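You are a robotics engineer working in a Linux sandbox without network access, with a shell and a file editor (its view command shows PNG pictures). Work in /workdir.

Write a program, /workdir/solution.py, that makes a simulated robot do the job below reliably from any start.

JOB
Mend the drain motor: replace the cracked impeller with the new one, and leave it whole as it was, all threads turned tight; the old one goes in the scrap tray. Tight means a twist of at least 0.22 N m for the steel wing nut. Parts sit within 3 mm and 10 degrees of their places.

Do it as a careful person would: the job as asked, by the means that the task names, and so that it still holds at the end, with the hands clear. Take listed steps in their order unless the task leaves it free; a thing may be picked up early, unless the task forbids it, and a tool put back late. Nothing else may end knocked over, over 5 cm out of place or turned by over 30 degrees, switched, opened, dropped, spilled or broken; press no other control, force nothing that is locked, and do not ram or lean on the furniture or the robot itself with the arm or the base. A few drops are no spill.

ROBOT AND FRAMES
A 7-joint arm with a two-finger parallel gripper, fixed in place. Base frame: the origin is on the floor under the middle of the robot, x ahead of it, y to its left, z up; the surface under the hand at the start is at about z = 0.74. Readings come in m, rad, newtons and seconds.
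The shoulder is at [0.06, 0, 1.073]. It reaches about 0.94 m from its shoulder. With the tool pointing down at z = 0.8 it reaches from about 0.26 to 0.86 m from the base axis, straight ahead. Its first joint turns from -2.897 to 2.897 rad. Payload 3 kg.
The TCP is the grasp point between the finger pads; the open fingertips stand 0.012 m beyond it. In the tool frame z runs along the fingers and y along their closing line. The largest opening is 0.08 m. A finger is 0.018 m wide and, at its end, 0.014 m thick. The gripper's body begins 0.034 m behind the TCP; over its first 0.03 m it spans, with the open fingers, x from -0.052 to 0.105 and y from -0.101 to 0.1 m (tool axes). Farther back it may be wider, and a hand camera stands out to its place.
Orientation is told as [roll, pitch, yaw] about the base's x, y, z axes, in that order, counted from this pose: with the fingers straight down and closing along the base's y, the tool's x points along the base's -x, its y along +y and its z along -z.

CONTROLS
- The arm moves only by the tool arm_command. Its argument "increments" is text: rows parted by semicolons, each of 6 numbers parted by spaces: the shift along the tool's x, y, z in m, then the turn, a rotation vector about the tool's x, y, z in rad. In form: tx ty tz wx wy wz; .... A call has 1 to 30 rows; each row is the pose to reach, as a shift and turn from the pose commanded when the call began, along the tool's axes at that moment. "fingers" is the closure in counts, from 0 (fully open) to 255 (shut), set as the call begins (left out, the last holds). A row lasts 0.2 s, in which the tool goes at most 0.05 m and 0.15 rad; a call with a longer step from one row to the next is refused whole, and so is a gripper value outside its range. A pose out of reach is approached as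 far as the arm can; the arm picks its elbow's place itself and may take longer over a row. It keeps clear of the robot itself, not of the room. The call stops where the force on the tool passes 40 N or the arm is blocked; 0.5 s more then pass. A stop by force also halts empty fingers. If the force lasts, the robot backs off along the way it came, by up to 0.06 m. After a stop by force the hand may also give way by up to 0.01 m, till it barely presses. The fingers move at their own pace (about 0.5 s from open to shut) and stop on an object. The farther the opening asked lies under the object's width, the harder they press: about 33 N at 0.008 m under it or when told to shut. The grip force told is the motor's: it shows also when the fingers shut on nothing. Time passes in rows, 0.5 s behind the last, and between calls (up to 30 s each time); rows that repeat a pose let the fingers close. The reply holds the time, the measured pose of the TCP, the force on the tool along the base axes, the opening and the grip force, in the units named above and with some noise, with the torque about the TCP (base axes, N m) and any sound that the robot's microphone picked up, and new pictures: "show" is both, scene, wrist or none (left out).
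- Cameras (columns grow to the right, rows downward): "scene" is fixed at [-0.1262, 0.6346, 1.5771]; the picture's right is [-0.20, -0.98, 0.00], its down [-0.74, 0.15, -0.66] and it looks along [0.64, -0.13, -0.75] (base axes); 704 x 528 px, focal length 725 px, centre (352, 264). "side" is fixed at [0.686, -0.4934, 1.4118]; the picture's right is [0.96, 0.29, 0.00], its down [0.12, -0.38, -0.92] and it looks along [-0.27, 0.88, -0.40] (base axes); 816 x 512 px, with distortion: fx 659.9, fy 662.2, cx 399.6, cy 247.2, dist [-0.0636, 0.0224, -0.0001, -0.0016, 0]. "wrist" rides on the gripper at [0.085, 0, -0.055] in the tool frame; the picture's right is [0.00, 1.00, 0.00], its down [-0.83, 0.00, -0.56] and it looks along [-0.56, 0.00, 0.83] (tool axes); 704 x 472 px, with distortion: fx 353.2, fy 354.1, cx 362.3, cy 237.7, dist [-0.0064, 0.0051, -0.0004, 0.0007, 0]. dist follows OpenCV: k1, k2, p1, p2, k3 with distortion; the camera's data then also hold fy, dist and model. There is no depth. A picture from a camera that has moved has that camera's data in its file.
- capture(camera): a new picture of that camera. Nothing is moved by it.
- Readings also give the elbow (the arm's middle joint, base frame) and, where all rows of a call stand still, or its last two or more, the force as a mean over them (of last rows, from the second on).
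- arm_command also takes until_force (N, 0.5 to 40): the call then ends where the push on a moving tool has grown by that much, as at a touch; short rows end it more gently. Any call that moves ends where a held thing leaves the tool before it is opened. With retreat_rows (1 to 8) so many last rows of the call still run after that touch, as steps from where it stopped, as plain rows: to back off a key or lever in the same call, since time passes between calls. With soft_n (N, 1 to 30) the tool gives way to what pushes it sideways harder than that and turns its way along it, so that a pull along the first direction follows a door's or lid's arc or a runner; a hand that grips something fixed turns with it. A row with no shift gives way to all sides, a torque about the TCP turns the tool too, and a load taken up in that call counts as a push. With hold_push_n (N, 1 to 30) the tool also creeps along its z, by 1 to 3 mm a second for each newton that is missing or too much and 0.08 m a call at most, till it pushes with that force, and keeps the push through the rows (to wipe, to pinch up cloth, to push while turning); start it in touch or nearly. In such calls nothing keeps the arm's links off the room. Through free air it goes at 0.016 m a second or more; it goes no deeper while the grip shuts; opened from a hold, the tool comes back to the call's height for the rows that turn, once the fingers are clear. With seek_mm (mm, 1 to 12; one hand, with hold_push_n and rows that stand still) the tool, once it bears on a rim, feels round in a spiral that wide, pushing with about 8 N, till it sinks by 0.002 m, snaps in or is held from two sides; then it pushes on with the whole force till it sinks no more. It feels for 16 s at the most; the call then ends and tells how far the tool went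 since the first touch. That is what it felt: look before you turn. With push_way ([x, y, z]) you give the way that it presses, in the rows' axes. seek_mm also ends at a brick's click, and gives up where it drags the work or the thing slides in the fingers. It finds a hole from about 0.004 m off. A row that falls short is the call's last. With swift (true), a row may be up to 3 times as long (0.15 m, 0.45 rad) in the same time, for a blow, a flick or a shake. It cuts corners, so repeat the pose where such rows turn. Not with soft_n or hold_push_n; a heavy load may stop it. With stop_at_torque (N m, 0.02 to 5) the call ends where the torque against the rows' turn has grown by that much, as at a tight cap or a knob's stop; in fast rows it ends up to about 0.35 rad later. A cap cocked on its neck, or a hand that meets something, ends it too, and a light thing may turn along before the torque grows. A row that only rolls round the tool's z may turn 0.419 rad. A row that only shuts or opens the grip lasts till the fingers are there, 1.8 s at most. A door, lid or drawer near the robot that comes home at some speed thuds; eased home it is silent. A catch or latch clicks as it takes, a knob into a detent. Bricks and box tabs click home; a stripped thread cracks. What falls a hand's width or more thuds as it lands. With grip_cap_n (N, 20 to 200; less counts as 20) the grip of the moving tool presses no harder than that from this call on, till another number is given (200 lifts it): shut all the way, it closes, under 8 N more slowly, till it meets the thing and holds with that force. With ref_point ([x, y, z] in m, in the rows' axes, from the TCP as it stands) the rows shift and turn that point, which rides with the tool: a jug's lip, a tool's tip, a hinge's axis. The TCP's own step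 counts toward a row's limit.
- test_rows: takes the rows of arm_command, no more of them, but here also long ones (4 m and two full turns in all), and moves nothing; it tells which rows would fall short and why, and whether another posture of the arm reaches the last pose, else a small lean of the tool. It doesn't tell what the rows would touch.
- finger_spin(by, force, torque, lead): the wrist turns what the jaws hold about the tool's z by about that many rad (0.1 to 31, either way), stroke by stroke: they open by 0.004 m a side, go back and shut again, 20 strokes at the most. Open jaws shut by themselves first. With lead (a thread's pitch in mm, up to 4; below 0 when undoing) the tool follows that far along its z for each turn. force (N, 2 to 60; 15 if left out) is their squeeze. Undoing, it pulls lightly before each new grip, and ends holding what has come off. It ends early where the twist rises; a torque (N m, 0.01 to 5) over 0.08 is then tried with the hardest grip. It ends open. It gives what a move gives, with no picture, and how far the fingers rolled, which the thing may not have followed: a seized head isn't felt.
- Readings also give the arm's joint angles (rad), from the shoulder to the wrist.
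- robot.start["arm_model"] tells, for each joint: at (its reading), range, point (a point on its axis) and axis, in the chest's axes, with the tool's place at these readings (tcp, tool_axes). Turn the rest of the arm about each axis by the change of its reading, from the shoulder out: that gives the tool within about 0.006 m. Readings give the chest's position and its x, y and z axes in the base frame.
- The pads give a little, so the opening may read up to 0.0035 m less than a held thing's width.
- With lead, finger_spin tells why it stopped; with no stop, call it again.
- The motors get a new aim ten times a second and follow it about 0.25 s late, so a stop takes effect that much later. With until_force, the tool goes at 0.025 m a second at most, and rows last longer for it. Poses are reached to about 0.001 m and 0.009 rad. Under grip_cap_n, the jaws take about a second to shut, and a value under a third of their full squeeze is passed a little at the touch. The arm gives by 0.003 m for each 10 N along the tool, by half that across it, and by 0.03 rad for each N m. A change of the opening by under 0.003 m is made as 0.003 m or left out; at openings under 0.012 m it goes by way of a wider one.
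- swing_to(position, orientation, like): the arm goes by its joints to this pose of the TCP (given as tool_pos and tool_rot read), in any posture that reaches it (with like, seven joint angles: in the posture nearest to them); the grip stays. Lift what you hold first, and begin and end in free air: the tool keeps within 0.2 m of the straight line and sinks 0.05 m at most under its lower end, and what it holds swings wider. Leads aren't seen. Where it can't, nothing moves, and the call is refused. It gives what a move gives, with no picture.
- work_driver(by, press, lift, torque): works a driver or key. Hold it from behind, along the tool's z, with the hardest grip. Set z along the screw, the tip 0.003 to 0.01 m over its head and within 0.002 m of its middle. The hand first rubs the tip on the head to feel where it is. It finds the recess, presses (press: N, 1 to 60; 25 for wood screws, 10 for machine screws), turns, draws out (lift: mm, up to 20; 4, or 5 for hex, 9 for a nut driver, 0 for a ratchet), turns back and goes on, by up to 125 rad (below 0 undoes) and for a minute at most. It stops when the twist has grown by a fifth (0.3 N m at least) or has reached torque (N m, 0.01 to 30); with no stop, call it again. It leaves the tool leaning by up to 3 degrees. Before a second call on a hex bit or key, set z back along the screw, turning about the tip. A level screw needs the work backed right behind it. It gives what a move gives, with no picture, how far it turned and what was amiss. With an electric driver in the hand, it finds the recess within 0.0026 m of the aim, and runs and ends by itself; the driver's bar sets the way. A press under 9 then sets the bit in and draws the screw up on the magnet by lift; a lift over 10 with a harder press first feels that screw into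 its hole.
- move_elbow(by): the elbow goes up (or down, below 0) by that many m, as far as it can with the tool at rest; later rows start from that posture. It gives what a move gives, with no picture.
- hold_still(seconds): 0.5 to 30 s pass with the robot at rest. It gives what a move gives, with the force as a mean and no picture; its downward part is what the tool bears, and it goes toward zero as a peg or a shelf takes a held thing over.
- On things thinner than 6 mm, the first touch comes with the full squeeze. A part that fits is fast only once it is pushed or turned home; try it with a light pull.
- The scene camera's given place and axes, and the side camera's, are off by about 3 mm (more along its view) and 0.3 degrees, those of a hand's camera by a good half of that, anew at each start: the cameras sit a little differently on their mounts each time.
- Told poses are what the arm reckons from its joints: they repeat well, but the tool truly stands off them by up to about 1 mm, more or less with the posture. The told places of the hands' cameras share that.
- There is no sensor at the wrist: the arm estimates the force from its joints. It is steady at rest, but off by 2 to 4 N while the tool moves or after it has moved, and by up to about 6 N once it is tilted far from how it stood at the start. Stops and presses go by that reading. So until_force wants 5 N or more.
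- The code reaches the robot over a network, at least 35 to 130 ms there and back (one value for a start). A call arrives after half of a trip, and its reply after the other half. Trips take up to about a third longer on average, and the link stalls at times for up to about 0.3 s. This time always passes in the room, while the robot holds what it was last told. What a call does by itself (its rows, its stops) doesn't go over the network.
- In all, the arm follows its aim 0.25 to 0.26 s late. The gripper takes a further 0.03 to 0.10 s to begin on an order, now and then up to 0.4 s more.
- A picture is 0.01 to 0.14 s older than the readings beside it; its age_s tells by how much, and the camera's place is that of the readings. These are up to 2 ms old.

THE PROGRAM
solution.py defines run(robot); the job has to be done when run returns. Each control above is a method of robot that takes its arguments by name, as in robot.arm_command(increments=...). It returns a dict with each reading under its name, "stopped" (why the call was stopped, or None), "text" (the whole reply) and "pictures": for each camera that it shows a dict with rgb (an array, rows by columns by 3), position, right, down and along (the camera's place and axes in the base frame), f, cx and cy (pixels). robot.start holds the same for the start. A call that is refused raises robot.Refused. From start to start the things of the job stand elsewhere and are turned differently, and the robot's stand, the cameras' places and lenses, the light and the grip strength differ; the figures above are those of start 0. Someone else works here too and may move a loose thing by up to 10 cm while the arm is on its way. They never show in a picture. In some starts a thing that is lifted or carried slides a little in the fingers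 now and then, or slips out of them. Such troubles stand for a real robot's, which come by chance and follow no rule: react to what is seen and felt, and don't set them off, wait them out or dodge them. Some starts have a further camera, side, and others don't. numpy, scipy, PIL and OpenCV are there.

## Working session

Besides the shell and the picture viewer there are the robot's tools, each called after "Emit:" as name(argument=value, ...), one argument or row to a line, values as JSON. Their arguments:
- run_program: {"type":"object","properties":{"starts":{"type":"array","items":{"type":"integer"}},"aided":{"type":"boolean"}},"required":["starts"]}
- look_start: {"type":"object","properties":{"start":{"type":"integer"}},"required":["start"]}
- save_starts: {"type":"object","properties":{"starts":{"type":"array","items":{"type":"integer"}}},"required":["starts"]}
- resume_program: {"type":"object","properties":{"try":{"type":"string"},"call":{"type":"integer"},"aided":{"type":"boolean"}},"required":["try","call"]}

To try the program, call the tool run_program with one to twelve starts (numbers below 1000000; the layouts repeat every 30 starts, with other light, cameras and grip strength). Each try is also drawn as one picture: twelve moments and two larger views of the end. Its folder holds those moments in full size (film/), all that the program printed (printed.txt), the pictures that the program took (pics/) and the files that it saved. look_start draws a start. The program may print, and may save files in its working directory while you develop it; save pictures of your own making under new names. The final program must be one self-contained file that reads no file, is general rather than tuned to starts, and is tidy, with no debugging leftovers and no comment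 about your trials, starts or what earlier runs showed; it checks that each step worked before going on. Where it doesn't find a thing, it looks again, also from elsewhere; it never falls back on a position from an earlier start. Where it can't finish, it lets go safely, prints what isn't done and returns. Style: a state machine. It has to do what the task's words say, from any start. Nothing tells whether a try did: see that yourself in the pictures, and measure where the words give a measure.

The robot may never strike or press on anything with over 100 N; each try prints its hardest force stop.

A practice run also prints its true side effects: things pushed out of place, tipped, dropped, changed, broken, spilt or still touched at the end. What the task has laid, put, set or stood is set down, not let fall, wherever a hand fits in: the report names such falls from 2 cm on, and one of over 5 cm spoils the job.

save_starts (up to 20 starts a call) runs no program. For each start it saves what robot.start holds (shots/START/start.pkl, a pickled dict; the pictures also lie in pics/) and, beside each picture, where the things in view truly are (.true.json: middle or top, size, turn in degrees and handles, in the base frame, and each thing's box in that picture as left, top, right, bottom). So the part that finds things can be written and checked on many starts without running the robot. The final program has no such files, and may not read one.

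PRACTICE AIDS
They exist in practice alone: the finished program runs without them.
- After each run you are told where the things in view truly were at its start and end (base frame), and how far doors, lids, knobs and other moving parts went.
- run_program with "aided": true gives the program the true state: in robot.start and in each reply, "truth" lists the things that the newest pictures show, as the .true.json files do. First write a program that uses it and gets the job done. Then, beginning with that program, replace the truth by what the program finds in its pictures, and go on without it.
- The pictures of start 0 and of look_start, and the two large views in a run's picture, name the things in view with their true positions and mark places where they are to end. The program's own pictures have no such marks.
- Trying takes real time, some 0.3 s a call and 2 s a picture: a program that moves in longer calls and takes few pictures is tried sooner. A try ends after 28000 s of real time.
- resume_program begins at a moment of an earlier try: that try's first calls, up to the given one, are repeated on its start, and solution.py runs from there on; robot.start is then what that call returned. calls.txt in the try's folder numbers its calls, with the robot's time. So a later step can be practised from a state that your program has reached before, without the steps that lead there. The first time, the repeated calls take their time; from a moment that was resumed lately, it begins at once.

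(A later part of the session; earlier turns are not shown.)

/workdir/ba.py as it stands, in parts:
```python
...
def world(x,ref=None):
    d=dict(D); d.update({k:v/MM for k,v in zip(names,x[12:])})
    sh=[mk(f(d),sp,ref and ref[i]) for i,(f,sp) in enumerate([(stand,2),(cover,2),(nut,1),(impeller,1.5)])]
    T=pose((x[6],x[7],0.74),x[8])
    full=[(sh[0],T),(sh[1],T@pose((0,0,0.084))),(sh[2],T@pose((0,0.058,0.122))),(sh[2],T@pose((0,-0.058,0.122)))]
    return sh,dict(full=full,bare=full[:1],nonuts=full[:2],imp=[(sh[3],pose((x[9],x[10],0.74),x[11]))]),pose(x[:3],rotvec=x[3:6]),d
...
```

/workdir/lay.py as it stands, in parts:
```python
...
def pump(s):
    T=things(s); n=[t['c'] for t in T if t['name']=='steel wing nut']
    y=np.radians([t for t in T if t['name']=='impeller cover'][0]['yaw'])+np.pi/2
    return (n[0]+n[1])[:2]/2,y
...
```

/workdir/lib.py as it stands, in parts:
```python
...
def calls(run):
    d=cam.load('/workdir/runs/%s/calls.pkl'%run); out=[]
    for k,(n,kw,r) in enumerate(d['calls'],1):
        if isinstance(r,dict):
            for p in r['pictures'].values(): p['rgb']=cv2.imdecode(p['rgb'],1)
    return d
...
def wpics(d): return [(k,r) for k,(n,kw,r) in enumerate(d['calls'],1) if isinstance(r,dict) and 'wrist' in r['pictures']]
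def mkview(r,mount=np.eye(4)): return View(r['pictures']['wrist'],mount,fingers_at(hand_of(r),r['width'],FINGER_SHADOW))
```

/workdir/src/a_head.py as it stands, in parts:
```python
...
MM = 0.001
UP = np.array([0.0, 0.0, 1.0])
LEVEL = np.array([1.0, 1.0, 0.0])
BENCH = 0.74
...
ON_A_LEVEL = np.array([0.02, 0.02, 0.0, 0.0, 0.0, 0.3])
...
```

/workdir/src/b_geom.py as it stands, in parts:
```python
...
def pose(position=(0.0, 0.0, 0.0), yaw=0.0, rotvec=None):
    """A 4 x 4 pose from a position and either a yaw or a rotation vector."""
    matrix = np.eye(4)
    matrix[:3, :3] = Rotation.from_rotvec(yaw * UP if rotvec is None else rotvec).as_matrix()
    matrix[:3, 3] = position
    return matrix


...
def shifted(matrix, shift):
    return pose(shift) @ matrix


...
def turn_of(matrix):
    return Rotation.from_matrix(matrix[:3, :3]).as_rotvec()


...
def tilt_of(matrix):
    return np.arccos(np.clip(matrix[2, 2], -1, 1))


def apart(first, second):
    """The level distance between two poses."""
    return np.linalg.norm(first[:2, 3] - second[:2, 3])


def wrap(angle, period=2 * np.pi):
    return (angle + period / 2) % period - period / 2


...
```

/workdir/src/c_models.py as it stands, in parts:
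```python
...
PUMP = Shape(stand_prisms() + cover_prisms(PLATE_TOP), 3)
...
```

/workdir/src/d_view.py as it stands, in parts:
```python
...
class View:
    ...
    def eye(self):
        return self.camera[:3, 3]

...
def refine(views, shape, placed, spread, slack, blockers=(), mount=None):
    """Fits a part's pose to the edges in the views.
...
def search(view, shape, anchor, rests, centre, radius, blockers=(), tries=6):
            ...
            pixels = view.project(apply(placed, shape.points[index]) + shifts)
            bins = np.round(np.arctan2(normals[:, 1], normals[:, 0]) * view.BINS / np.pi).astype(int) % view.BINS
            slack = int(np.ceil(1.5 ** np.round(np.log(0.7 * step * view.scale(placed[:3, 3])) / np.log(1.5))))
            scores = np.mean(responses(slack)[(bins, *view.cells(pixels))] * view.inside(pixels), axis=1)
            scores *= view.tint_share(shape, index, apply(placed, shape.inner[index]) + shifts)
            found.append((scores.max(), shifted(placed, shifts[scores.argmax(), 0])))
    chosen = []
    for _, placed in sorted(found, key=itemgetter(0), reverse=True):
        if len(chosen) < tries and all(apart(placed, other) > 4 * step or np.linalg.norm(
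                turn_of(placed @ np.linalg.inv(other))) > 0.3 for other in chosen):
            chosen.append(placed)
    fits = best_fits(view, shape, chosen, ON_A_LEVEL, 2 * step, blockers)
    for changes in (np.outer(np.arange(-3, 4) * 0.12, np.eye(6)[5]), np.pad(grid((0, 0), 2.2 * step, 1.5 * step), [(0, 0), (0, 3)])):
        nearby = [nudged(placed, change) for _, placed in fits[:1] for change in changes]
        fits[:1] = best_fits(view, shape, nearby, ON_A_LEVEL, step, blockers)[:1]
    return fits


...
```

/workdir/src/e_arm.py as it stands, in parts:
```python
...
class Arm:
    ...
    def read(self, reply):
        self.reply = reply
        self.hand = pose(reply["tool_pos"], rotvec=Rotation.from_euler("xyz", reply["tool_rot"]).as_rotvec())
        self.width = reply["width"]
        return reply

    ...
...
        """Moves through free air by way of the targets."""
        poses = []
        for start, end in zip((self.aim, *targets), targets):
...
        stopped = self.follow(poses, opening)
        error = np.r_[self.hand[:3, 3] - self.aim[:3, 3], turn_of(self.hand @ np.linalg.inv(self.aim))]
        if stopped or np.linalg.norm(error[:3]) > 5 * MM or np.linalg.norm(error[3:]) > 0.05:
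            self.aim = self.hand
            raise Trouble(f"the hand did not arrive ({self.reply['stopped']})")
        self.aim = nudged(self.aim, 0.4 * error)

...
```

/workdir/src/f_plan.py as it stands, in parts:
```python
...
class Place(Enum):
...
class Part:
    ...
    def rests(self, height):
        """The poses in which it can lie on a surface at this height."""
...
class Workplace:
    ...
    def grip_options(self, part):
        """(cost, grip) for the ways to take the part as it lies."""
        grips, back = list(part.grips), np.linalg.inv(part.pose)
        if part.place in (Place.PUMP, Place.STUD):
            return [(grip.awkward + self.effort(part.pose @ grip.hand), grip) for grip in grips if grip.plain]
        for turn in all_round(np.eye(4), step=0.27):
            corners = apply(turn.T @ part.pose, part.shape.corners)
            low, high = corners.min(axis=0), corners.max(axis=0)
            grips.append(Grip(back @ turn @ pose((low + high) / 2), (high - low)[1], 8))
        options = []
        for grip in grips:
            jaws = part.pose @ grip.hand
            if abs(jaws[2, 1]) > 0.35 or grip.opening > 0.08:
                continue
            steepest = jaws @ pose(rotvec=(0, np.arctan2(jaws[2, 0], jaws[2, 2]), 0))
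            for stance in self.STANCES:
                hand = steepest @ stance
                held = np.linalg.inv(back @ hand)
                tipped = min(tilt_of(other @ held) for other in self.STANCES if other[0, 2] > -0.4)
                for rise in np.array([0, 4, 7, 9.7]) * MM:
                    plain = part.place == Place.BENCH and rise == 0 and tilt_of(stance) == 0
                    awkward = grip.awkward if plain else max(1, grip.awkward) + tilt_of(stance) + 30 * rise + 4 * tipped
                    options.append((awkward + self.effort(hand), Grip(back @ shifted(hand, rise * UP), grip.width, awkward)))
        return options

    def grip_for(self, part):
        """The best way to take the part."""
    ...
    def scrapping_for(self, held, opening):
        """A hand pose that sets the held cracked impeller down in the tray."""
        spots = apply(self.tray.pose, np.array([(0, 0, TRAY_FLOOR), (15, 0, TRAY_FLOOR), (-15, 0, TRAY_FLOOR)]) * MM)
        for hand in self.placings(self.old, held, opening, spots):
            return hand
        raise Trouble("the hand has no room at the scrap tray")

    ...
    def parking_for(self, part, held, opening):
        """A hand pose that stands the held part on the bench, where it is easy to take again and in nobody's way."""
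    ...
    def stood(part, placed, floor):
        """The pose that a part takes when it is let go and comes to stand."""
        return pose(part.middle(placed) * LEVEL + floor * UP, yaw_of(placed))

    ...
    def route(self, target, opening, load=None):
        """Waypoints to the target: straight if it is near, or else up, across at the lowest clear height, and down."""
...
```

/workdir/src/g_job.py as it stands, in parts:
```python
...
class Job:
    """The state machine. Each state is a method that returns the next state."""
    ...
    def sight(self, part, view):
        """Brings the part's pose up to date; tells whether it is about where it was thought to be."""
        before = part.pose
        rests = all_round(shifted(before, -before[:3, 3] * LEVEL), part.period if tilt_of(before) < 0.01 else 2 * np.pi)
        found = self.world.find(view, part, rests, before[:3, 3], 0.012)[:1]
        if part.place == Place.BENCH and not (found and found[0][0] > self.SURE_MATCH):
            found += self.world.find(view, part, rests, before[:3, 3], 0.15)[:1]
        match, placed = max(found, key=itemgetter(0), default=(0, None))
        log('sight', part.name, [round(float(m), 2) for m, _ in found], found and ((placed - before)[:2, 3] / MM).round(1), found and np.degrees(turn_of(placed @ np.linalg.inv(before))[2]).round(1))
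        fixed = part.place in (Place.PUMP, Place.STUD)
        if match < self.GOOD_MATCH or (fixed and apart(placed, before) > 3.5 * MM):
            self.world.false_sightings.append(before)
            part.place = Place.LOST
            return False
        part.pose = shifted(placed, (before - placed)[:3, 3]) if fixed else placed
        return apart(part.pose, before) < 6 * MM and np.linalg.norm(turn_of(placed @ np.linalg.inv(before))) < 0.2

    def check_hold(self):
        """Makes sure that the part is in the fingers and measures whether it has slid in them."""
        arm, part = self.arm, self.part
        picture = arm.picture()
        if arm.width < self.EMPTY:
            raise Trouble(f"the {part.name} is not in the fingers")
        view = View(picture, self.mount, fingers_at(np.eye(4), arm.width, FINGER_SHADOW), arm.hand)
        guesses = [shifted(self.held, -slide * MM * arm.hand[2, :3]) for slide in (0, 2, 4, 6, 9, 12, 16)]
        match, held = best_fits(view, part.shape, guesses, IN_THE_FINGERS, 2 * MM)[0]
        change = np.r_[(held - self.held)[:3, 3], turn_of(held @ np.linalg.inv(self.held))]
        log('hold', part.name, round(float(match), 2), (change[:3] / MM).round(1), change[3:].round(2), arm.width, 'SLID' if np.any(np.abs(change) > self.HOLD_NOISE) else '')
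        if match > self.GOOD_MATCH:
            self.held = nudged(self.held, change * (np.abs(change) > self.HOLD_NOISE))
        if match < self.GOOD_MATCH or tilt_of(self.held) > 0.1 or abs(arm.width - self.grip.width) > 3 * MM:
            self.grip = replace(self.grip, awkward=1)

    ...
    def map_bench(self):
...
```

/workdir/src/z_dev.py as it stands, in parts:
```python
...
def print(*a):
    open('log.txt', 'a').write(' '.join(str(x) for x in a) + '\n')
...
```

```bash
        return None if self.held is None else (self.part.shape, self.held)

    @property
    def held_pose(self):
        return self.arm.hand @ self.held

    def travel(self, target, opening=None):
        way = self.world.route(target, max(self.arm.width, opening or 0), self.load)
        self.arm.move(*way, opening=opening, gently=self.held is not None)

    def shut(self, grip):
        self.arm.grip(0.0)
        if self.arm.width < self.EMPTY or (grip.plain and abs(self.arm.width - grip.width) > 4 * MM):
            raise Trouble(f"the fingers missed the {self.part.name}")
        self.grip, self.held = grip, np.linalg.inv(grip.hand)

    def pull_clear(self):
        """Raises the held part off what it stands on or sticks in; tells whether it came free."""
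        arm, world, part = self.arm, self.world, self.part
        start, bottom = arm.aim, lowest([(part.shape, self.held_pose)])
        if world.is_over_pump(self.held_pose):
            way = [shifted(start, max(0, (world.pump @ part.seat)[2, 3] + part.entry + 8 * MM - bottom) * UP)]
        else:
            rise = max(0, BENCH + 0.035 - bottom)
            way = [shifted(start, min(rise, 0.01) * UP), start @ pose(rise / start[2, 2] * UP)]
        free = not any(arm.feel(hand, 14) for hand in way) or arm.width < self.EMPTY
        if free:
            part.place = Place.HAND
        return free

    def set_down(self, hand, floor):
        """Lowers the held part till it stands on a floor, and lets go of it."""
        arm, part = self.arm, self.part

        def height():
            return lowest(self.world.movers(arm.hand, arm.width, self.load)) - floor

        arm.move(shifted(hand, (arm.aim - hand)[2, 3] * UP))
        touched = arm.feel(shifted(hand, -0.015 * UP))
        log('down', touched, round(height() / MM, 1), np.degrees(tilt_of(self.held_pose)).round())
        if arm.width < self.EMPTY or height() > 6 * MM:
            self.check_hold()
        if not touched or height() > (6 * MM if self.grip.awkward < 8 else 20 * MM):
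            raise Trouble(f"the {part.name} did not come to stand")
        part.pose = self.world.stood(part, self.held_pose, floor)

    def let_go(self, place):
        self.arm.grip(max(self.grip.opening, self.arm.width + 10 * MM))
        self.part.place, self.held = place, None
        self.arm.move(self.arm.aim @ pose(self.world.HOVER * UP))

    def regrip(self, roll):
        """Lets go of the nut, lifts the fingers over its wings, rolls back and takes it again."""
        arm, nut = self.arm, self.part
        above = shifted(arm.aim, 0.022 * UP)
        back = arm.arc(above, above, roll, 0.0, arm.ROW_ROLL)
        self.held = None
        if arm.follow([arm.aim, arm.aim, above, *back], self.grip.opening):
            raise Trouble(f"the fingers caught on the {nut.name}")
        arm.raise_elbow()
        grip = min(nut.grips, key=lambda grip: abs(wrap(yaw_of(nut.pose @ grip.hand) - yaw_of(arm.aim))))
        arm.move(nut.pose @ grip.hand)
        self.shut(grip)

    def turn_nut(self, angle, **options):
        """Turns the held nut about its stud, clockwise below 0; tells whether the turn was stopped."""
        arm, nut = self.arm, self.part
        seat, before = self.world.pump @ nut.seat, arm.roll_off(arm.aim)
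        rise = max(self.PITCH * angle / (2 * np.pi), (seat - nut.pose)[2, 3])
        stopped = arm.follow(arm.arc(arm.aim, seat, angle, rise, arm.ROW_TURN if options else arm.ROW_ROLL), **options)
        turned = arm.roll_off(arm.aim) - before
        nut.pose = nut.pose @ pose(rise * turned / angle * UP, turned)
        log('turn', round(turned, 2), stopped, arm.reply['wrist_torque'][2], arm.reply['force'], arm.width, round((nut.pose - seat)[2, 3] / MM, 1))
        return stopped

    def wind_back(self):
        """Regrips the nut if the wrist has no room left to turn it on; gives the room."""
        if self.arm.roll_off(self.arm.aim) < 0.1 - np.pi / 2:
            self.regrip(np.pi)
        return self.arm.roll_off(self.arm.aim) + np.pi / 2

    def comes_off(self):
        """Pulls lightly at the held nut."""
        arm = self.arm
        height = arm.hand[2, 3]
        arm.follow([shifted(arm.aim, 3 * MM * UP)] * 2)
        log('pull', round((arm.hand[2, 3] - height) / MM, 1))
        return arm.hand[2, 3] - height > 1.5 * MM

    # -------------------------------------------------------------- states

    def find_pump(self):
        """Finds the pump in the pictures at hand or from other sides, and checks it from above."""
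        arm, world = self.arm, self.world
        pictures = self.robot.start["pictures"].values()
        arm.move(shifted(arm.aim, (world.CEILING - arm.aim[2, 3]) * UP))
        guess = self.spot_pump(View(picture) for picture in pictures)
        for azimuth in (0.8, 0.0, -0.8, 0.4, 1.2, 1.8, None):
            if guess is not None:
                arm.move(guess @ pose((-0.17, 0, world.CEILING - BENCH)), opening=0.08)
                world.survey = [self.look()]
                world.pump = self.spot_pump(world.survey)
                if world.pump is not None and apart(world.pump, guess) < 0.05:
                    return self.calibrate
            if azimuth is not None:
                arm.move(pose(arm.shoulder * LEVEL + world.CEILING * UP, azimuth) @ pose((0.42, 0, 0)))
                guess = self.spot_pump([self.look(), *self.fixed_views()])
        raise Trouble("the pump is nowhere to be seen")

    def calibrate(self):
        """Fits the pump's pose and the hand camera's mount to views from three sides."""
        arm, world = self.arm, self.world
        for turn, height in ((-2.0, 0.30), (0.0, 0.22), (2.0, 0.22)):
            arm.move(pose(world.pump[:3, 3] + height * UP, arm.easy_yaw(world.pump) + turn))
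            world.survey.append(self.look())
        world.pump, self.mount = refine(world.survey, PUMP, world.pump, ON_A_LEVEL, 8 * MM, mount=np.eye(4))
        log('pump', world.pump[:2, 3].round(4), np.degrees(yaw_of(world.pump)).round(2), (self.mount[:3, 3] / MM).round(1))
        if min(view.match(PUMP, world.pump) for view in world.survey) < self.GOOD_MATCH:
            raise Trouble("the views of the pump do not agree")
        for part in (*world.nuts, world.cover, world.old):
            part.pose = world.pump @ part.seat
        return self.map_bench

    def map_bench(self):
        """Finds the leaflets, the scrap tray and the new impeller in the views of the pump."""
        world = self.world
        world.leaflets = find_leaflets(world.survey, world.pump)
        log('leaflets', [((np.linalg.inv(world.pump) @ w)[:2, 3].round(3), np.degrees(yaw_of(w) - yaw_of(world.pump)).round()) for _, w in world.leaflets])
        for part in (world.tray, world.new):
            rests = all_round(pose(BENCH * UP), part.period)
            found = [pair for view in world.survey for pair in world.find(view, part, rests, world.pump[:3, 3], 0.47)]
            match, placed = max(found, key=itemgetter(0), default=(0, None))
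            log('map', part.name, round(float(match), 2))
            if match > self.GOOD_MATCH:
                world.settle(part, placed)
        return self.choose

    def steps_left(self):
        """The parts that have yet to be moved, each with its next place."""
        world = self.world
        take_off = [(part, Place.BENCH) for part in (*world.nuts, world.cover)]
        swap = [(world.old, Place.TRAY), (world.new, Place.PUMP)]
        put_on = [(part, Place.PUMP) for part in (world.cover, *world.nuts)]
        steps = swap + put_on if world.new.place == Place.PUMP else take_off + swap
        return [(part, place) for part, place in steps if part.place != place]

    def choose(self):
        """Decides what is to be done next."""
        self.planned = None
        if any(part.place == Place.LOST for part in self.world.parts):
            return self.search
        if self.held is None:
            self.part, self.goal = next(iter(self.steps_left()), (None, None))
            return self.approach if self.part else self.inspect
        if self.goal == Place.TRAY:
            return self.scrap
        return self.fit if self.goal == Place.PUMP and self.grip.plain else self.park

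    def search(self):
        """Looks for a lost part where it was last, and then all round the pump."""
        world = self.world
        part = next(part for part in world.parts if part.place == Place.LOST)
        centres = [] if part.pose is None else [part.pose[:3, 3]]
        centres += list(apply(world.pump, [(0, -0.2, 0), (-0.15, 0, 0), (0, 0.2, 0), (0.08, 0, 0), (-0.05, -0.38, 0)]))
        best = (self.GOOD_MATCH, None)
        for centre in centres:
            best = max(best, world.locate(part, self.look_round(centre), centre, 0.22), key=itemgetter(0))
            log('search', part.name, round(float(best[0]), 2))
            if best[0] > self.SURE_MATCH:
                break
        if best[1] is None:
            raise Trouble(f"the {part.name} is nowhere to be seen")
        world.settle(part, best[1])
        log('found', part.name, part.place.name, part.middle(part.pose).round(4), np.degrees(tilt_of(part.pose)).round(), truth_of(self, part))
        return self.choose

    def approach(self):
        """Brings the open hand over the part, and makes sure twice that it is still there."""
        world, part = self.world, self.part
        for height in (world.HOVER, self.CLOSE):
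            self.grip = world.grip_for(part)
            self.planned = part.pose @ self.grip.hand
            self.travel(self.planned @ pose(height * UP), self.grip.opening)
            self.arm.raise_elbow()
            if not self.sight(part, self.look()):
                return self.choose
        return self.grasp

    def grasp(self):
        arm, part = self.arm, self.part
        hand = part.pose @ self.grip.hand
        arm.move(hand @ pose(self.CLOSE * UP))
        if not arm.feel(hand, 8):
            arm.move(hand)
        elif np.linalg.norm((arm.hand - hand)[:3, 3]) > 3 * MM:
            raise Trouble(f"the fingers touched something at the {part.name}")
        self.shut(self.grip)
        if part in self.world.nuts and part.place in (Place.PUMP, Place.STUD):
            part.place = Place.STUD
            return self.engage if self.goal == Place.PUMP else self.unscrew
        return self.lift

    def unscrew(self):
        """Turns the nut off by half turns, and pulls at it after each."""
        arm, nut = self.arm, self.part
        for _ in range(self.MOST_HALF_TURNS):
            if self.turn_nut(max(0.2, np.pi / 2 - arm.roll_off(arm.aim))):
                raise Trouble(f"the {nut.name} does not turn")
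            if self.comes_off():
                return self.lift
            self.regrip(-np.pi)
        raise Trouble(f"the {nut.name} does not come off")

    def lift(self):
        if not self.pull_clear():
            raise Trouble(f"the {self.part.name} does not come free")
        self.check_hold()
        return self.choose

    def park(self):
        """Stands the held part on a free piece of the bench, righting it if it was taken lying."""
        self.planned = self.world.parking_for(self.part, self.held, self.grip.opening)
        self.travel(shifted(self.planned, self.CLOSE * UP))
        self.check_hold()
        self.set_down(self.planned, BENCH)
        self.let_go(Place.BENCH)
        return self.confirm

    def scrap(self):
        """Sets the cracked impeller down in the tray, making sure twice that the tray is still there."""
        world = self.world
        for height in (world.HOVER, self.CLOSE + 0.01):
            self.planned = world.scrapping_for(self.held, self.grip.opening)
            self.travel(shifted(self.planned, height * UP))
            self.check_hold()
            if not self.sight(world.tray, self.look()):
                return self.choose
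        self.set_down(world.scrapping_for(self.held, self.grip.opening), BENCH + TRAY_FLOOR * MM)
        self.let_go(Place.TRAY)
        return self.confirm

    def fit(self):
        """Puts the held part on its shaft or studs, feeling for the way if it does not slide on."""
        arm, world, part = self.arm, self.world, self.part
        seat, is_nut = world.pump @ part.seat, part in world.nuts

        def is_on():
            log('fit', round((self.held_pose - seat)[2, 3] / MM, 1), ((self.held_pose - seat)[:2, 3] / MM).round(1))
            return (self.held_pose - seat)[2, 3] < (part.entry - 3 * MM if is_nut else 2.5 * MM)

        self.planned = world.seating_for(part, self.held, self.grip.opening)
        self.travel(shifted(self.planned, (part.entry + 0.015) * UP))
        arm.raise_elbow()
        self.check_hold()
        if not self.grip.plain:
            return self.park
        hand = world.seating_for(part, self.held, self.grip.opening)
        arm.move(shifted(hand, (part.entry + 0.005) * UP))
        arm.feel(shifted(hand, -4 * MM * UP))
        if arm.width < self.EMPTY or not is_on():
            self.check_hold()
        if not is_on():
            arm.seek(8 if is_nut else 10)
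        if not is_on():
            arm.feel(shifted(arm.aim, ((hand - arm.aim)[2, 3] - 4 * MM) * UP), 10)
        if not is_on():
            raise Trouble(f"the {part.name} does not go on")
        if is_nut:
            part.pose, part.place = pose(apply(seat, THREAD * MM * UP), yaw_of(self.held_pose)), Place.STUD
            return self.engage
        part.pose = seat
        self.let_go(Place.PUMP)
        return self.confirm

    def engage(self):
        """Starts the nut on its thread with a light push, and tries it with a pull."""
        arm = self.arm
        for _ in range(3):
            room = self.wind_back()
            arm.follow([shifted(arm.aim, -1.5 * MM * UP)])
            self.turn_nut(-room, stop_at_torque=0.4)
            turned = shifted(arm.aim, 1.5 * MM * UP)
            arm.follow([turned])
            loose = self.comes_off()
            arm.follow([turned])
            if not loose:
                return self.run_down
        raise Trouble(f"the {self.part.name} does not take its thread")

    def run_down(self):
        """Spins the nut down its stud till it meets the cover."""
        for _ in range(self.MOST_HALF_TURNS):
            if self.turn_nut(-self.wind_back(), stop_at_torque=0.4):
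                return self.tighten
        raise Trouble(f"the {self.part.name} does not meet the cover")

    def tighten(self):
        """Turns the nut on in small steps. Its twist is the torque that goes when the fingers open."""
        arm = self.arm
        for _ in range(20):
            self.turn_nut(-min(0.15, self.wind_back()))
            loaded = arm.twist()
            log('twist', round(loaded, 2))
            if loaded > self.TIGHT + 0.15:
                arm.grip(self.grip.opening)
                twist = loaded - arm.twist()
                log('true twist', round(twist, 2))
                if twist > self.TIGHT:
                    print(f"The {self.part.name} is tight, with {twist:.2f} N m.")
                    self.part.pose[2, 3] = (self.world.pump @ self.part.seat)[2, 3]
                    self.let_go(Place.PUMP)
                    return self.confirm
                self.shut(self.grip)
        return self.run_down

    def confirm(self):
        """Looks whether the part is where it was put."""
        world, part, view = self.world, self.part, self.look()
        self.sight(part, view)
        if part.place == Place.TRAY:
            self.sight(world.tray, view)
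            if not world.is_in_tray(part):
                part.place = Place.LOST
        return self.choose

    def inspect(self):
        """Draws the hand back and looks whether all is still as it should be."""
        world = self.world
        self.part = world.old
        over = pose(world.tray.pose[:3, 3] + 0.32 * UP)
        self.travel(over @ pose(yaw=self.arm.easy_yaw(over)) @ pose((-0.05, 0, 0)), 0.08)
        self.confirm()
        if self.steps_left() or world.tray.place == Place.LOST:
            return self.choose
        print("The drain motor is mended.")
        return None

    def recover(self):
        """Backs off after a trouble. A part that is held is put down and taken afresh."""
        arm, world, part = self.arm, self.world, self.part
        if world.cover.pose is None:
            return self.find_pump
        if self.planned is not None:
            world.failed_hands.append(self.planned)
        if self.held is not None:
            if arm.width > self.EMPTY and self.pull_clear():
                self.grip = replace(self.grip, awkward=max(1, self.grip.awkward))
                return self.park
            part.pose, part.place, self.held = self.held_pose, Place.LOST, None
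        if self.grip is not None and arm.width < self.grip.opening - 3 * MM:
            arm.grip(self.grip.opening)
        if arm.aim[2, 3] < BENCH + 0.2:
            arm.feel(arm.aim @ pose(0.05 * UP), 15)
        return self.choose

    def give_up(self):
        """Puts down what is held, draws the hand back and tells what is not done."""
        arm, world = self.arm, self.world
        troubles = (Trouble, self.robot.Refused)
        with suppress(*troubles):
            if self.held is not None and self.pull_clear():
                self.park()
        with suppress(*troubles):
            if self.held is not None:
                arm.feel(shifted(arm.aim, (BENCH - arm.aim[2, 3]) * UP))
                self.let_go(Place.ASTRAY)
        with suppress(*troubles):
            arm.feel(shifted(arm.aim, max(0, BENCH + 0.3 - arm.aim[2, 3]) * UP), 15)
        print("The drain motor is not mended.")
        for part, place in self.steps_left():
            print(f"Not done: the {part.name} is {part.place.value}, not {place.value}.")
        if world.new.place != Place.PUMP:
            print("Not done: the cover and the wing nuts are not put back over a new impeller.")


def run(robot):
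    Job(robot).run()
EOF
python3 - <<'EOF'
p='/workdir/src/a_head.py'; s=open(p).read()
s=s.replace("from dataclasses import dataclass\n","from contextlib import suppress\nfrom dataclasses import dataclass, replace\n").replace("from itertools import chain, product\n","from itertools import islice, product\nfrom operator import itemgetter\n")
s=s.replace("IN_THE_FINGERS","ANY_WAY = np.array([0.01, 0.01, 0.01, 0.2, 0.2, 0.2])\nIN_THE_FINGERS")
open(p,'w').write(s)
p='/workdir/src/c_models.py'; s=open(p).read()
s=s.replace("84, 58, 132.7, 86, 103.5, 122\n","84, 58, 132.7, 86, 103.5, 122\nTHREAD, TRAY_FLOOR = 6, 4\n")
s=s.replace("box((-58, 58), (-43, 43), (0, 4), drawn=False)","box((-58, 58), (-43, 43), (0, TRAY_FLOOR), drawn=False)")
s=s.replace("\n\n\ndef fingers_at","\nWRIST = Shape([rod(55, -90, 90, axis=1)], 20)\n\n\ndef fingers_at")
open(p,'w').write(s)
p='/workdir/src/d_view.py'; s=open(p).read()
a=s.index("def upright"); b=s.index("def find_leaflets")
s=s[:a]+s[b:]
s=s.replace("key=lambda pair: -pair[0])","key=itemgetter(0), reverse=True)")
s=s.replace("        self._responses = {}\n","")
a=s.index("        if slack not in self._responses:"); b=s.index("    def nearest_edges")
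s=s[:a]+'''        xx, xy, yy = (np.mean(a * b, axis=2) for a, b in ((self.dx, self.dx), (self.dx, self.dy), (self.dy, self.dy)))
        strength = (xx + yy) / (xx + yy + self.EDGE ** 2)
        direction = np.arctan2(2 * xy, xx - yy)
        patch = np.ones((2 * slack + 1, 2 * slack + 1), np.uint8)
        maps = np.array([cv2.dilate(strength * np.maximum(np.cos(direction - angle), 0) ** 4, patch)
                         for angle in np.arange(self.BINS, dtype=np.float32) * 2 * np.pi / self.BINS])
        return maps - 0.7 * maps.mean(axis=0)

'''+s[b:]
s=s.replace("    tiles, found = {}, []\n","    responses, tiles, found = cache(view.responses), {}, []\n").replace("view.responses(slack)[","responses(slack)[")
open(p,'w').write(s)
p='/workdir/src/a_head.py'; s=open(p).read()
s=s.replace("from itertools","from functools import cache\nfrom itertools"); open(p,'w').write(s)
p='/workdir/src/b_geom.py'; s=open(p).read()
s=s.replace('''class Prism:''','''def all_round(placed, period=2 * np.pi, step=0.13):
    """The pose turned about the upright through the origin, for all yaws of one period."""
    count = int(np.ceil(period / step))
    return [pose(yaw=period * (number - count // 2) / count) @ placed for number in range(count)]


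class Prism:''',1)
open(p,'w').write(s)
p='/workdir/src/e_arm.py'; s=open(p).read()
a=s.index("    def reaches"); b=s.index("    def line")
s=s[:a]+'''    def wrist(self, hand):
        """The pose of the joint that bends the wrist, with y along its axis."""
        towards = yaw_of(hand) + wrap(np.arctan2(*apply(np.linalg.inv(hand), self.shoulder)[1::-1]))
        return hand @ pose(yaw=towards - yaw_of(hand)) @ pose((self.WRIST_ASIDE, 0, self.WRIST_UP))

    def reaches(self, hand):
        reach = np.linalg.norm(self.wrist(hand)[:3, 3] - self.shoulder)
        return self.REACH[0] < reach < self.REACH[1] and abs(self.roll_off(hand)) < self.roll_room

'''+s[b:]
s=s.replace('''        towards = yaw_of(hand) + wrap(np.arctan2(*apply(np.linalg.inv(hand), self.shoulder)[1::-1]))
        return hand @ pose(yaw=towards - yaw_of(hand)) @ pose(''','''        towards = np.arctan2(*apply(np.linalg.inv(hand), self.shoulder)[1::-1])
        return hand @ pose(yaw=towards) @ pose(''')
s=s.replace("def move(self, *targets, opening=None):","def move(self, *targets, opening=None, gently=False):").replace("poses += self.line(start, end) + [end]","poses += self.line(start, end, self.ROW_SHIFT / (2 if gently else 1)) + [end]")
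s=s.replace("for _ in range(2)])","for _ in range(4)])")
open(p,'w').write(s)
EOF
python3 --version; cat >> src/z_dev.py <<'EOF'
EOF
python3 - <<'EOF'
p='/workdir/src/z_dev.py'; s=open(p).read()
s=s.replace("USE_HOLD = False\n",'''def log_state(job, state):
    open('log.txt', 'a').write(f"{job.arm.reply['time_s']:6.1f} s  {state.__name__} {job.part.name if job.part else ''} #{len(job.robot.calls)}\\n")
def truth_of(job, part):
    key = {'left': 'steel', 'righ': 'steel', 'cove': 'impeller c'}.get(part.name[:4], part.name[:5])
    for n, k, r in job.robot.calls[::-1][:6]:
        T = [t for t in r.get('truth', []) if t['name'].startswith(key) and 'centre' in t] if isinstance(r, dict) else []
        if T:
            t = min(T, key=lambda t: np.linalg.norm(t['centre'] - part.middle(part.pose)))
            return 'truth', t['centre'], t['tilt']
''')
s=s.replace("if 'trouble' in str(a[0]) or not str(a[0]).startswith(' '): _print(*a)","if 'tight' not in a[0]: _print(a[0][:90])")
open(p,'w').write(s)
EOF
bash mk.sh
```

```text
Python 3.13.15
```

```bash
cd /workdir && python3 - <<'EOF'
p='src/g_job.py'; s=open(p).read()
a=s.index("        fixed = part.place in (Place.PUMP, Place.STUD)"); b=s.index("    def check_hold")
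s=s[:a]+'''        if part.place in (Place.PUMP, Place.STUD):
            if match > self.GOOD_MATCH and apart(placed, before) < 3.5 * MM:
                part.pose = shifted(placed, (before - placed)[:3, 3])
                return part.place != Place.LOST and turn_between(placed, before) < 0.2
        elif match > self.GOOD_MATCH:
            unmoved = apart(placed, before) < 5 * MM and turn_between(placed, before) < 0.2
            if unmoved or match > self.SURE_MATCH:
                part.pose = placed
                return unmoved
        self.world.false_sightings.append(before)
        part.place = Place.LOST
        return False

'''.replace("part.place != Place.LOST and ","")+s[b:]
s=s.replace("""            part.pose, part.place, self.held = self.held_pose, Place.LOST, None
""","""            part.pose, self.held = self.held_pose, None
        if part is not None and part.place not in (Place.PUMP, Place.TRAY):
            part.place = Place.LOST
""")
s=s.replace("""        if part in self.world.nuts and part.place in (Place.PUMP, Place.STUD):
            part.place = Place.STUD
            return self.engage if self.goal == Place.PUMP else self.unscrew
        return self.lift
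""","""        if part in self.world.nuts and part.place in (Place.PUMP, Place.STUD):
            part.place = Place.STUD
            return self.engage if self.goal == Place.PUMP else self.unscrew
        part.place = Place.HAND
        return self.lift
""")
open(p,'w').write(s)
p='src/b_geom.py'; s=open(p).read()
s=s.replace('''def wrap(''','''def turn_between(first, second):
    return np.linalg.norm(turn_of(first @ np.linalg.inv(second)))


def wrap(''',1)
open(p,'w').write(s)
p='src/d_view.py'; s=open(p).read()
s=s.replace('''        if len(chosen) < tries and all(apart(placed, other) > 4 * step or np.linalg.norm(
                turn_of(placed @ np.linalg.inv(other))) > 0.3 for other in chosen):
''','''        if len(chosen) < tries and all(apart(placed, other) > 4 * step or turn_between(placed, other) > 0.3 for other in chosen):
''')
open(p,'w').write(s)
p='src/e_arm.py'; s=open(p).read()
s=s.replace("np.linalg.norm(error[3:]) > 0.05","np.linalg.norm(error[3:]) > 0.05")
open(p,'w').write(s)
EOF
cat > wl.py <<'EOF'
from lib import *
import lay,types
def world_for(run,s):
    d=calls(run); W=wpics(d); C,y=lay.pump(s%30)
    rb=types.SimpleNamespace(start=d['start'],Refused=KeyError)
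    j=Job(rb); w=j.world
    w.survey=[mkview(r) for k,r in W[:4]]
    w.pump,j.mount=refine(w.survey,PUMP,pose((*C,BENCH),y),ON_A_LEVEL,8*MM,mount=np.eye(4))
    for p in (*w.nuts,w.cover,w.old): p.pose=w.pump@p.seat
    return d,j,w
EOF
cat > t16.py <<'EOF'
from wl import *
for s in (0,8):
    d,j,w=world_for('016_start%d'%s,s); t=time.time(); j.map_bench(); print('t',time.time()-t)
    for p in (*w.nuts,w.cover,w.old,w.new):
        t=time.time(); g=w.grip_for(p); h=p.pose@g.hand; j.arm.aim=h; held=np.linalg.inv(g.hand); p.place=Place.HAND
        if p is w.old: k=w.scrapping_for(held,g.opening); p.place=Place.TRAY
        else: k=w.parking_for(p,held,g.opening); p.place=Place.BENCH
        j.arm.aim=shifted(h,0.06*UP); r=w.route(shifted(k,0.035*UP),g.width,(p.shape,held))
        p.pose=w.stood(p,k@held,BENCH); print('   ->',(np.linalg.inv(w.pump)@p.pose)[:2,3],round(tilt_of(k@held),2),len(r),'t %.1f'%(time.time()-t))
    for p in (w.nuts[0],w.new,w.cover):
        base=p.pose.copy(); R=[r for r in p.rests(BENCH) if tilt_of(r)>0.1]
        for r in R[::11][:8]:
            p.pose=shifted(r,base[:3,3]*LEVEL); p.place=Place.ASTRAY; t=time.time()
            try:
                g=w.grip_for(p); held=np.linalg.inv(g.hand); p.place=Place.HAND; k=w.parking_for(p,held,g.opening)
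                print('      tilt',round(np.degrees(tilt_of(r))),'->',round(np.degrees(tilt_of(k@held))),'hand',round(np.degrees(tilt_of(k))),'t %.1f'%(time.time()-t))
            except Trouble as e: print('      tilt',round(np.degrees(tilt_of(r))),e,'t %.1f'%(time.time()-t))
        p.pose=base; p.place=Place.BENCH
    break
EOF
python3 t16.py 2>&1 | cut -c1-150
```

```text
leaflets [(array([0.162, 0.013]), np.float64(0.0)), (array([ 0.168, -0.524]), np.float64(0.0))]
map scrap tray 0.94
map new impeller 0.76
t 19.115769624710083
grip left wing nut room 14.8 awk 0 w 14 [90. -0.]
grip new impeller room 9.9 awk 1.47 w 20 [152.  10.]
   -> [-0.17 -0.  ] 0.0 2 t 8.8
grip right wing nut room 14.8 awk 0 w 14 [90. -0.]
grip left wing nut room 22.5 awk 0 w 14 [135.  -0.]
grip new impeller room 9.9 awk 1.47 w 20 [152.  10.]
   -> [-0.149  0.085] 0.0 2 t 8.6
grip cover room 19.8 awk 0.0 w 27 [ 0. -0.]
grip left wing nut room 28.0 awk 0 w 14 [-45.  -0.]
grip right wing nut room 22.2 awk 0 w 14 [105.  -0.]
grip new impeller room 11.0 awk 1.29 w 20 [146.  10.]
   -> [-0.17  -0.191] 0.0 3 t 6.2
grip cracked impeller room 15.8 awk 0 w 15 [ 0. -0.]
   -> [ 0.043 -0.2  ] 0.0 2 t 0.1
grip new impeller room 11.0 awk 1.29 w 20 [146.  10.]
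grip left wing nut room 28.0 awk 0 w 14 [135.  -0.]
grip right wing nut room 22.2 awk 0 w 14 [105.  -0.]
grip cover room 30.0 awk 0.0 w 27 [-15.  -0.]
   -> [-0.085  0.148] 0.0 3 t 6.3
grip left wing nut room 16.4 awk 3.57 w 38 [-45. -22.]
grip right wing nut room 21.0 awk 0 w 14 [105.  -0.]
grip cover room 30.0 awk 0.0 w 27 [-15.  -0.]
grip new impeller room 30.0 awk 0 w 15 [-48.  -0.]
      tilt 90 -> 20 hand 48 t 1.0
grip left wing nut room 11.8 awk 3.57 w 38 [ 79. -22.]
grip right wing nut room 21.0 awk 0 w 14 [105.  -0.]
grip cover room 30.0 awk 0.0 w 27 [-15.  -0.]
grip new impeller room 30.0 awk 0 w 15 [-48.  -0.]
      tilt 90 -> 20 hand 48 t 0.9
grip left wing nut room 12.6 awk 4.64 w 38 [-157.   -0.]
grip right wing nut room 21.0 awk 0 w 14 [105.  -0.]
grip cover room 30.0 awk 0.0 w 27 [-15.  -0.]
grip new impeller room 30.0 awk 0 w 15 [-48.  -0.]
      tilt 90 -> 42 hand 48 t 1.0
grip left wing nut room 19.8 awk 12.17 w 39 [-30. -22.]
grip right wing nut room 21.0 awk 0 w 14 [105.  -0.]
grip cover room 30.0 awk 0.0 w 27 [-15.  -0.]
grip new impeller room 30.0 awk 0 w 15 [-48.  -0.]
      tilt 120 -> 50 hand 48 t 1.0
grip left wing nut room 17.4 awk 12.31 w 39 [ 75. -22.]
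grip right wing nut room 21.0 awk 0 w 14 [105.  -0.]
grip cover room 30.0 awk 0.0 w 27 [-15.  -0.]
grip new impeller room 30.0 awk 0 w 15 [-48.  -0.]
      tilt 120 -> 52 hand 48 t 0.9
grip left wing nut room 12.0 awk 13.38 w 39 [-165.   -0.]
grip right wing nut room 21.0 awk 0 w 14 [105.  -0.]
grip cover room 30.0 awk 0.0 w 27 [-15.  -0.]
grip new impeller room 30.0 awk 0 w 15 [-48.  -0.]
      tilt 120 -> 74 hand 48 t 1.1
grip new impeller room 20.2 awk 5.67 w 52 [-45. -30.]
grip left wing nut room 28.0 awk 0 w 14 [135.  -0.]
grip right wing nut room 22.2 awk 0 w 14 [105.  -0.]
grip cover room 30.0 awk 0.0 w 27 [-15.  -0.]
      tilt 123 -> 45 hand 48 t 0.8
grip new impeller room 12.8 awk 6.71 w 52 [ 79. -10.]
grip left wing nut room 28.0 awk 0 w 14 [135.  -0.]
grip right wing nut room 22.2 awk 0 w 14 [105.  -0.]
grip cover room 30.0 awk 0.0 w 27 [-15.  -0.]
      tilt 123 -> 65 hand 48 t 0.9
grip new impeller room 5.8 awk 7.96 w 52 [-157.    5.]
grip left wing nut room 28.0 awk 0 w 14 [135.  -0.]
grip right wing nut room 22.2 awk 0 w 14 [105.  -0.]
grip cover room 30.0 awk 0.0 w 27 [-15.  -0.]
      tilt 123 -> 80 hand 48 t 1.4
grip new impeller room 21.5 awk 7.13 w 52 [-34. -30.]
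grip left wing nut room 28.0 awk 0 w 14 [135.  -0.]
grip right wing nut room 22.2 awk 0 w 14 [105.  -0.]
grip cover room 30.0 awk 0.0 w 27 [-15.  -0.]
      tilt 144 -> 66 hand 48 t 0.7
grip new impeller room 15.9 awk 7.92 w 52 [ 90. -15.]
grip left wing nut room 28.0 awk 0 w 14 [135.  -0.]
grip right wing nut room 22.2 awk 0 w 14 [105.  -0.]
grip cover room 30.0 awk 0.0 w 27 [-15.  -0.]
      tilt 144 -> 81 hand 48 t 0.8
grip new impeller room 4.1 awk 7.55 w 52 [-146.  -22.]
grip left wing nut room 28.0 awk 0 w 14 [135.  -0.]
grip right wing nut room 22.2 awk 0 w 14 [105.  -0.]
grip cover room 30.0 awk 0.0 w 27 [-15.  -0.]
      tilt 144 -> 74 hand 48 t 1.1
grip new impeller room 18.4 awk 9.64 w 52 [-22. -30.]
grip left wing nut room 28.0 awk 0 w 14 [135.  -0.]
grip right wing nut room 22.2 awk 0 w 14 [105.  -0.]
grip cover room 30.0 awk 0.0 w 27 [-15.  -0.]
      tilt 180 -> 102 hand 48 t 0.9
grip new impeller room 17.9 awk 9.64 w 52 [ 11. -30.]
grip left wing nut room 28.0 awk 0 w 14 [135.  -0.]
grip right wing nut room 22.2 awk 0 w 14 [105.  -0.]
grip cover room 30.0 awk 0.0 w 27 [-15.  -0.]
      tilt 180 -> 102 hand 48 t 0.9
grip cover room 30.0 awk 9.64 w 20 [ 45. -30.]
grip left wing nut room 28.0 awk 0 w 14 [135.  -0.]
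grip right wing nut room 21.0 awk 0 w 14 [105.  -0.]
grip new impeller room 30.0 awk 0 w 15 [-48.  -0.]
      tilt 180 -> 102 hand 48 t 2.6
grip cover room 30.0 awk 9.64 w 22 [ 79. -30.]
grip left wing nut room 28.0 awk 0 w 14 [135.  -0.]
grip right wing nut room 21.0 awk 0 w 14 [105.  -0.]
grip new impeller room 30.0 awk 0 w 15 [-48.  -0.]
      tilt 180 -> 102 hand 48 t 2.5
grip cover room 30.0 awk 9.64 w 20 [113. -30.]
grip left wing nut room 28.0 awk 0 w 14 [135.  -0.]
grip right wing nut room 21.0 awk 0 w 14 [105.  -0.]
grip new impeller room 30.0 awk 0 w 15 [-48.  -0.]
      tilt 180 -> 102 hand 48 t 2.4
grip cover room 30.0 awk 5.82 w 27 [146.  48.]
grip left wing nut room 28.0 awk 0 w 14 [135.  -0.]
grip right wing nut room 21.0 awk 0 w 14 [105.  -0.]
grip new impeller room 30.0 awk 0 w 15 [-48.  -0.]
      tilt 127 -> 49 hand 30 t 1.5
grip cover room 30.0 awk 5.94 w 22 [ 90. -30.]
grip left wing nut room 28.0 awk 0 w 14 [135.  -0.]
grip right wing nut room 21.0 awk 0 w 14 [105.  -0.]
grip new impeller room 30.0 awk 0 w 15 [-48.  -0.]
      tilt 127 -> 49 hand 48 t 1.6
grip cover room 17.8 awk 6.82 w 22 [34. 48.]
grip left wing nut room 28.0 awk 0 w 14 [135.  -0.]
grip right wing nut room 21.0 awk 0 w 14 [105.  -0.]
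grip new impeller room 30.0 awk 0 w 15 [-48.  -0.]
      tilt 127 -> 49 hand 30 t 1.5
grip cover room 30.0 awk 2.36 w 27 [-14. -29.]
grip left wing nut room 28.0 awk 0 w 14 [135.  -0.]
grip right wing nut room 21.0 awk 0 w 14 [105.  -0.]
grip new impeller room 30.0 awk 0 w 15 [-48.  -0.]
      tilt 90 -> 12 hand 48 t 1.3
grip cover room 30.0 awk 2.36 w 27 [110. -29.]
grip left wing nut room 28.0 awk 0 w 14 [135.  -0.]
grip right wing nut room 21.0 awk 0 w 14 [105.  -0.]
grip new impeller room 30.0 awk 0 w 15 [-48.  -0.]
      tilt 90 -> 12 hand 48 t 1.3
```

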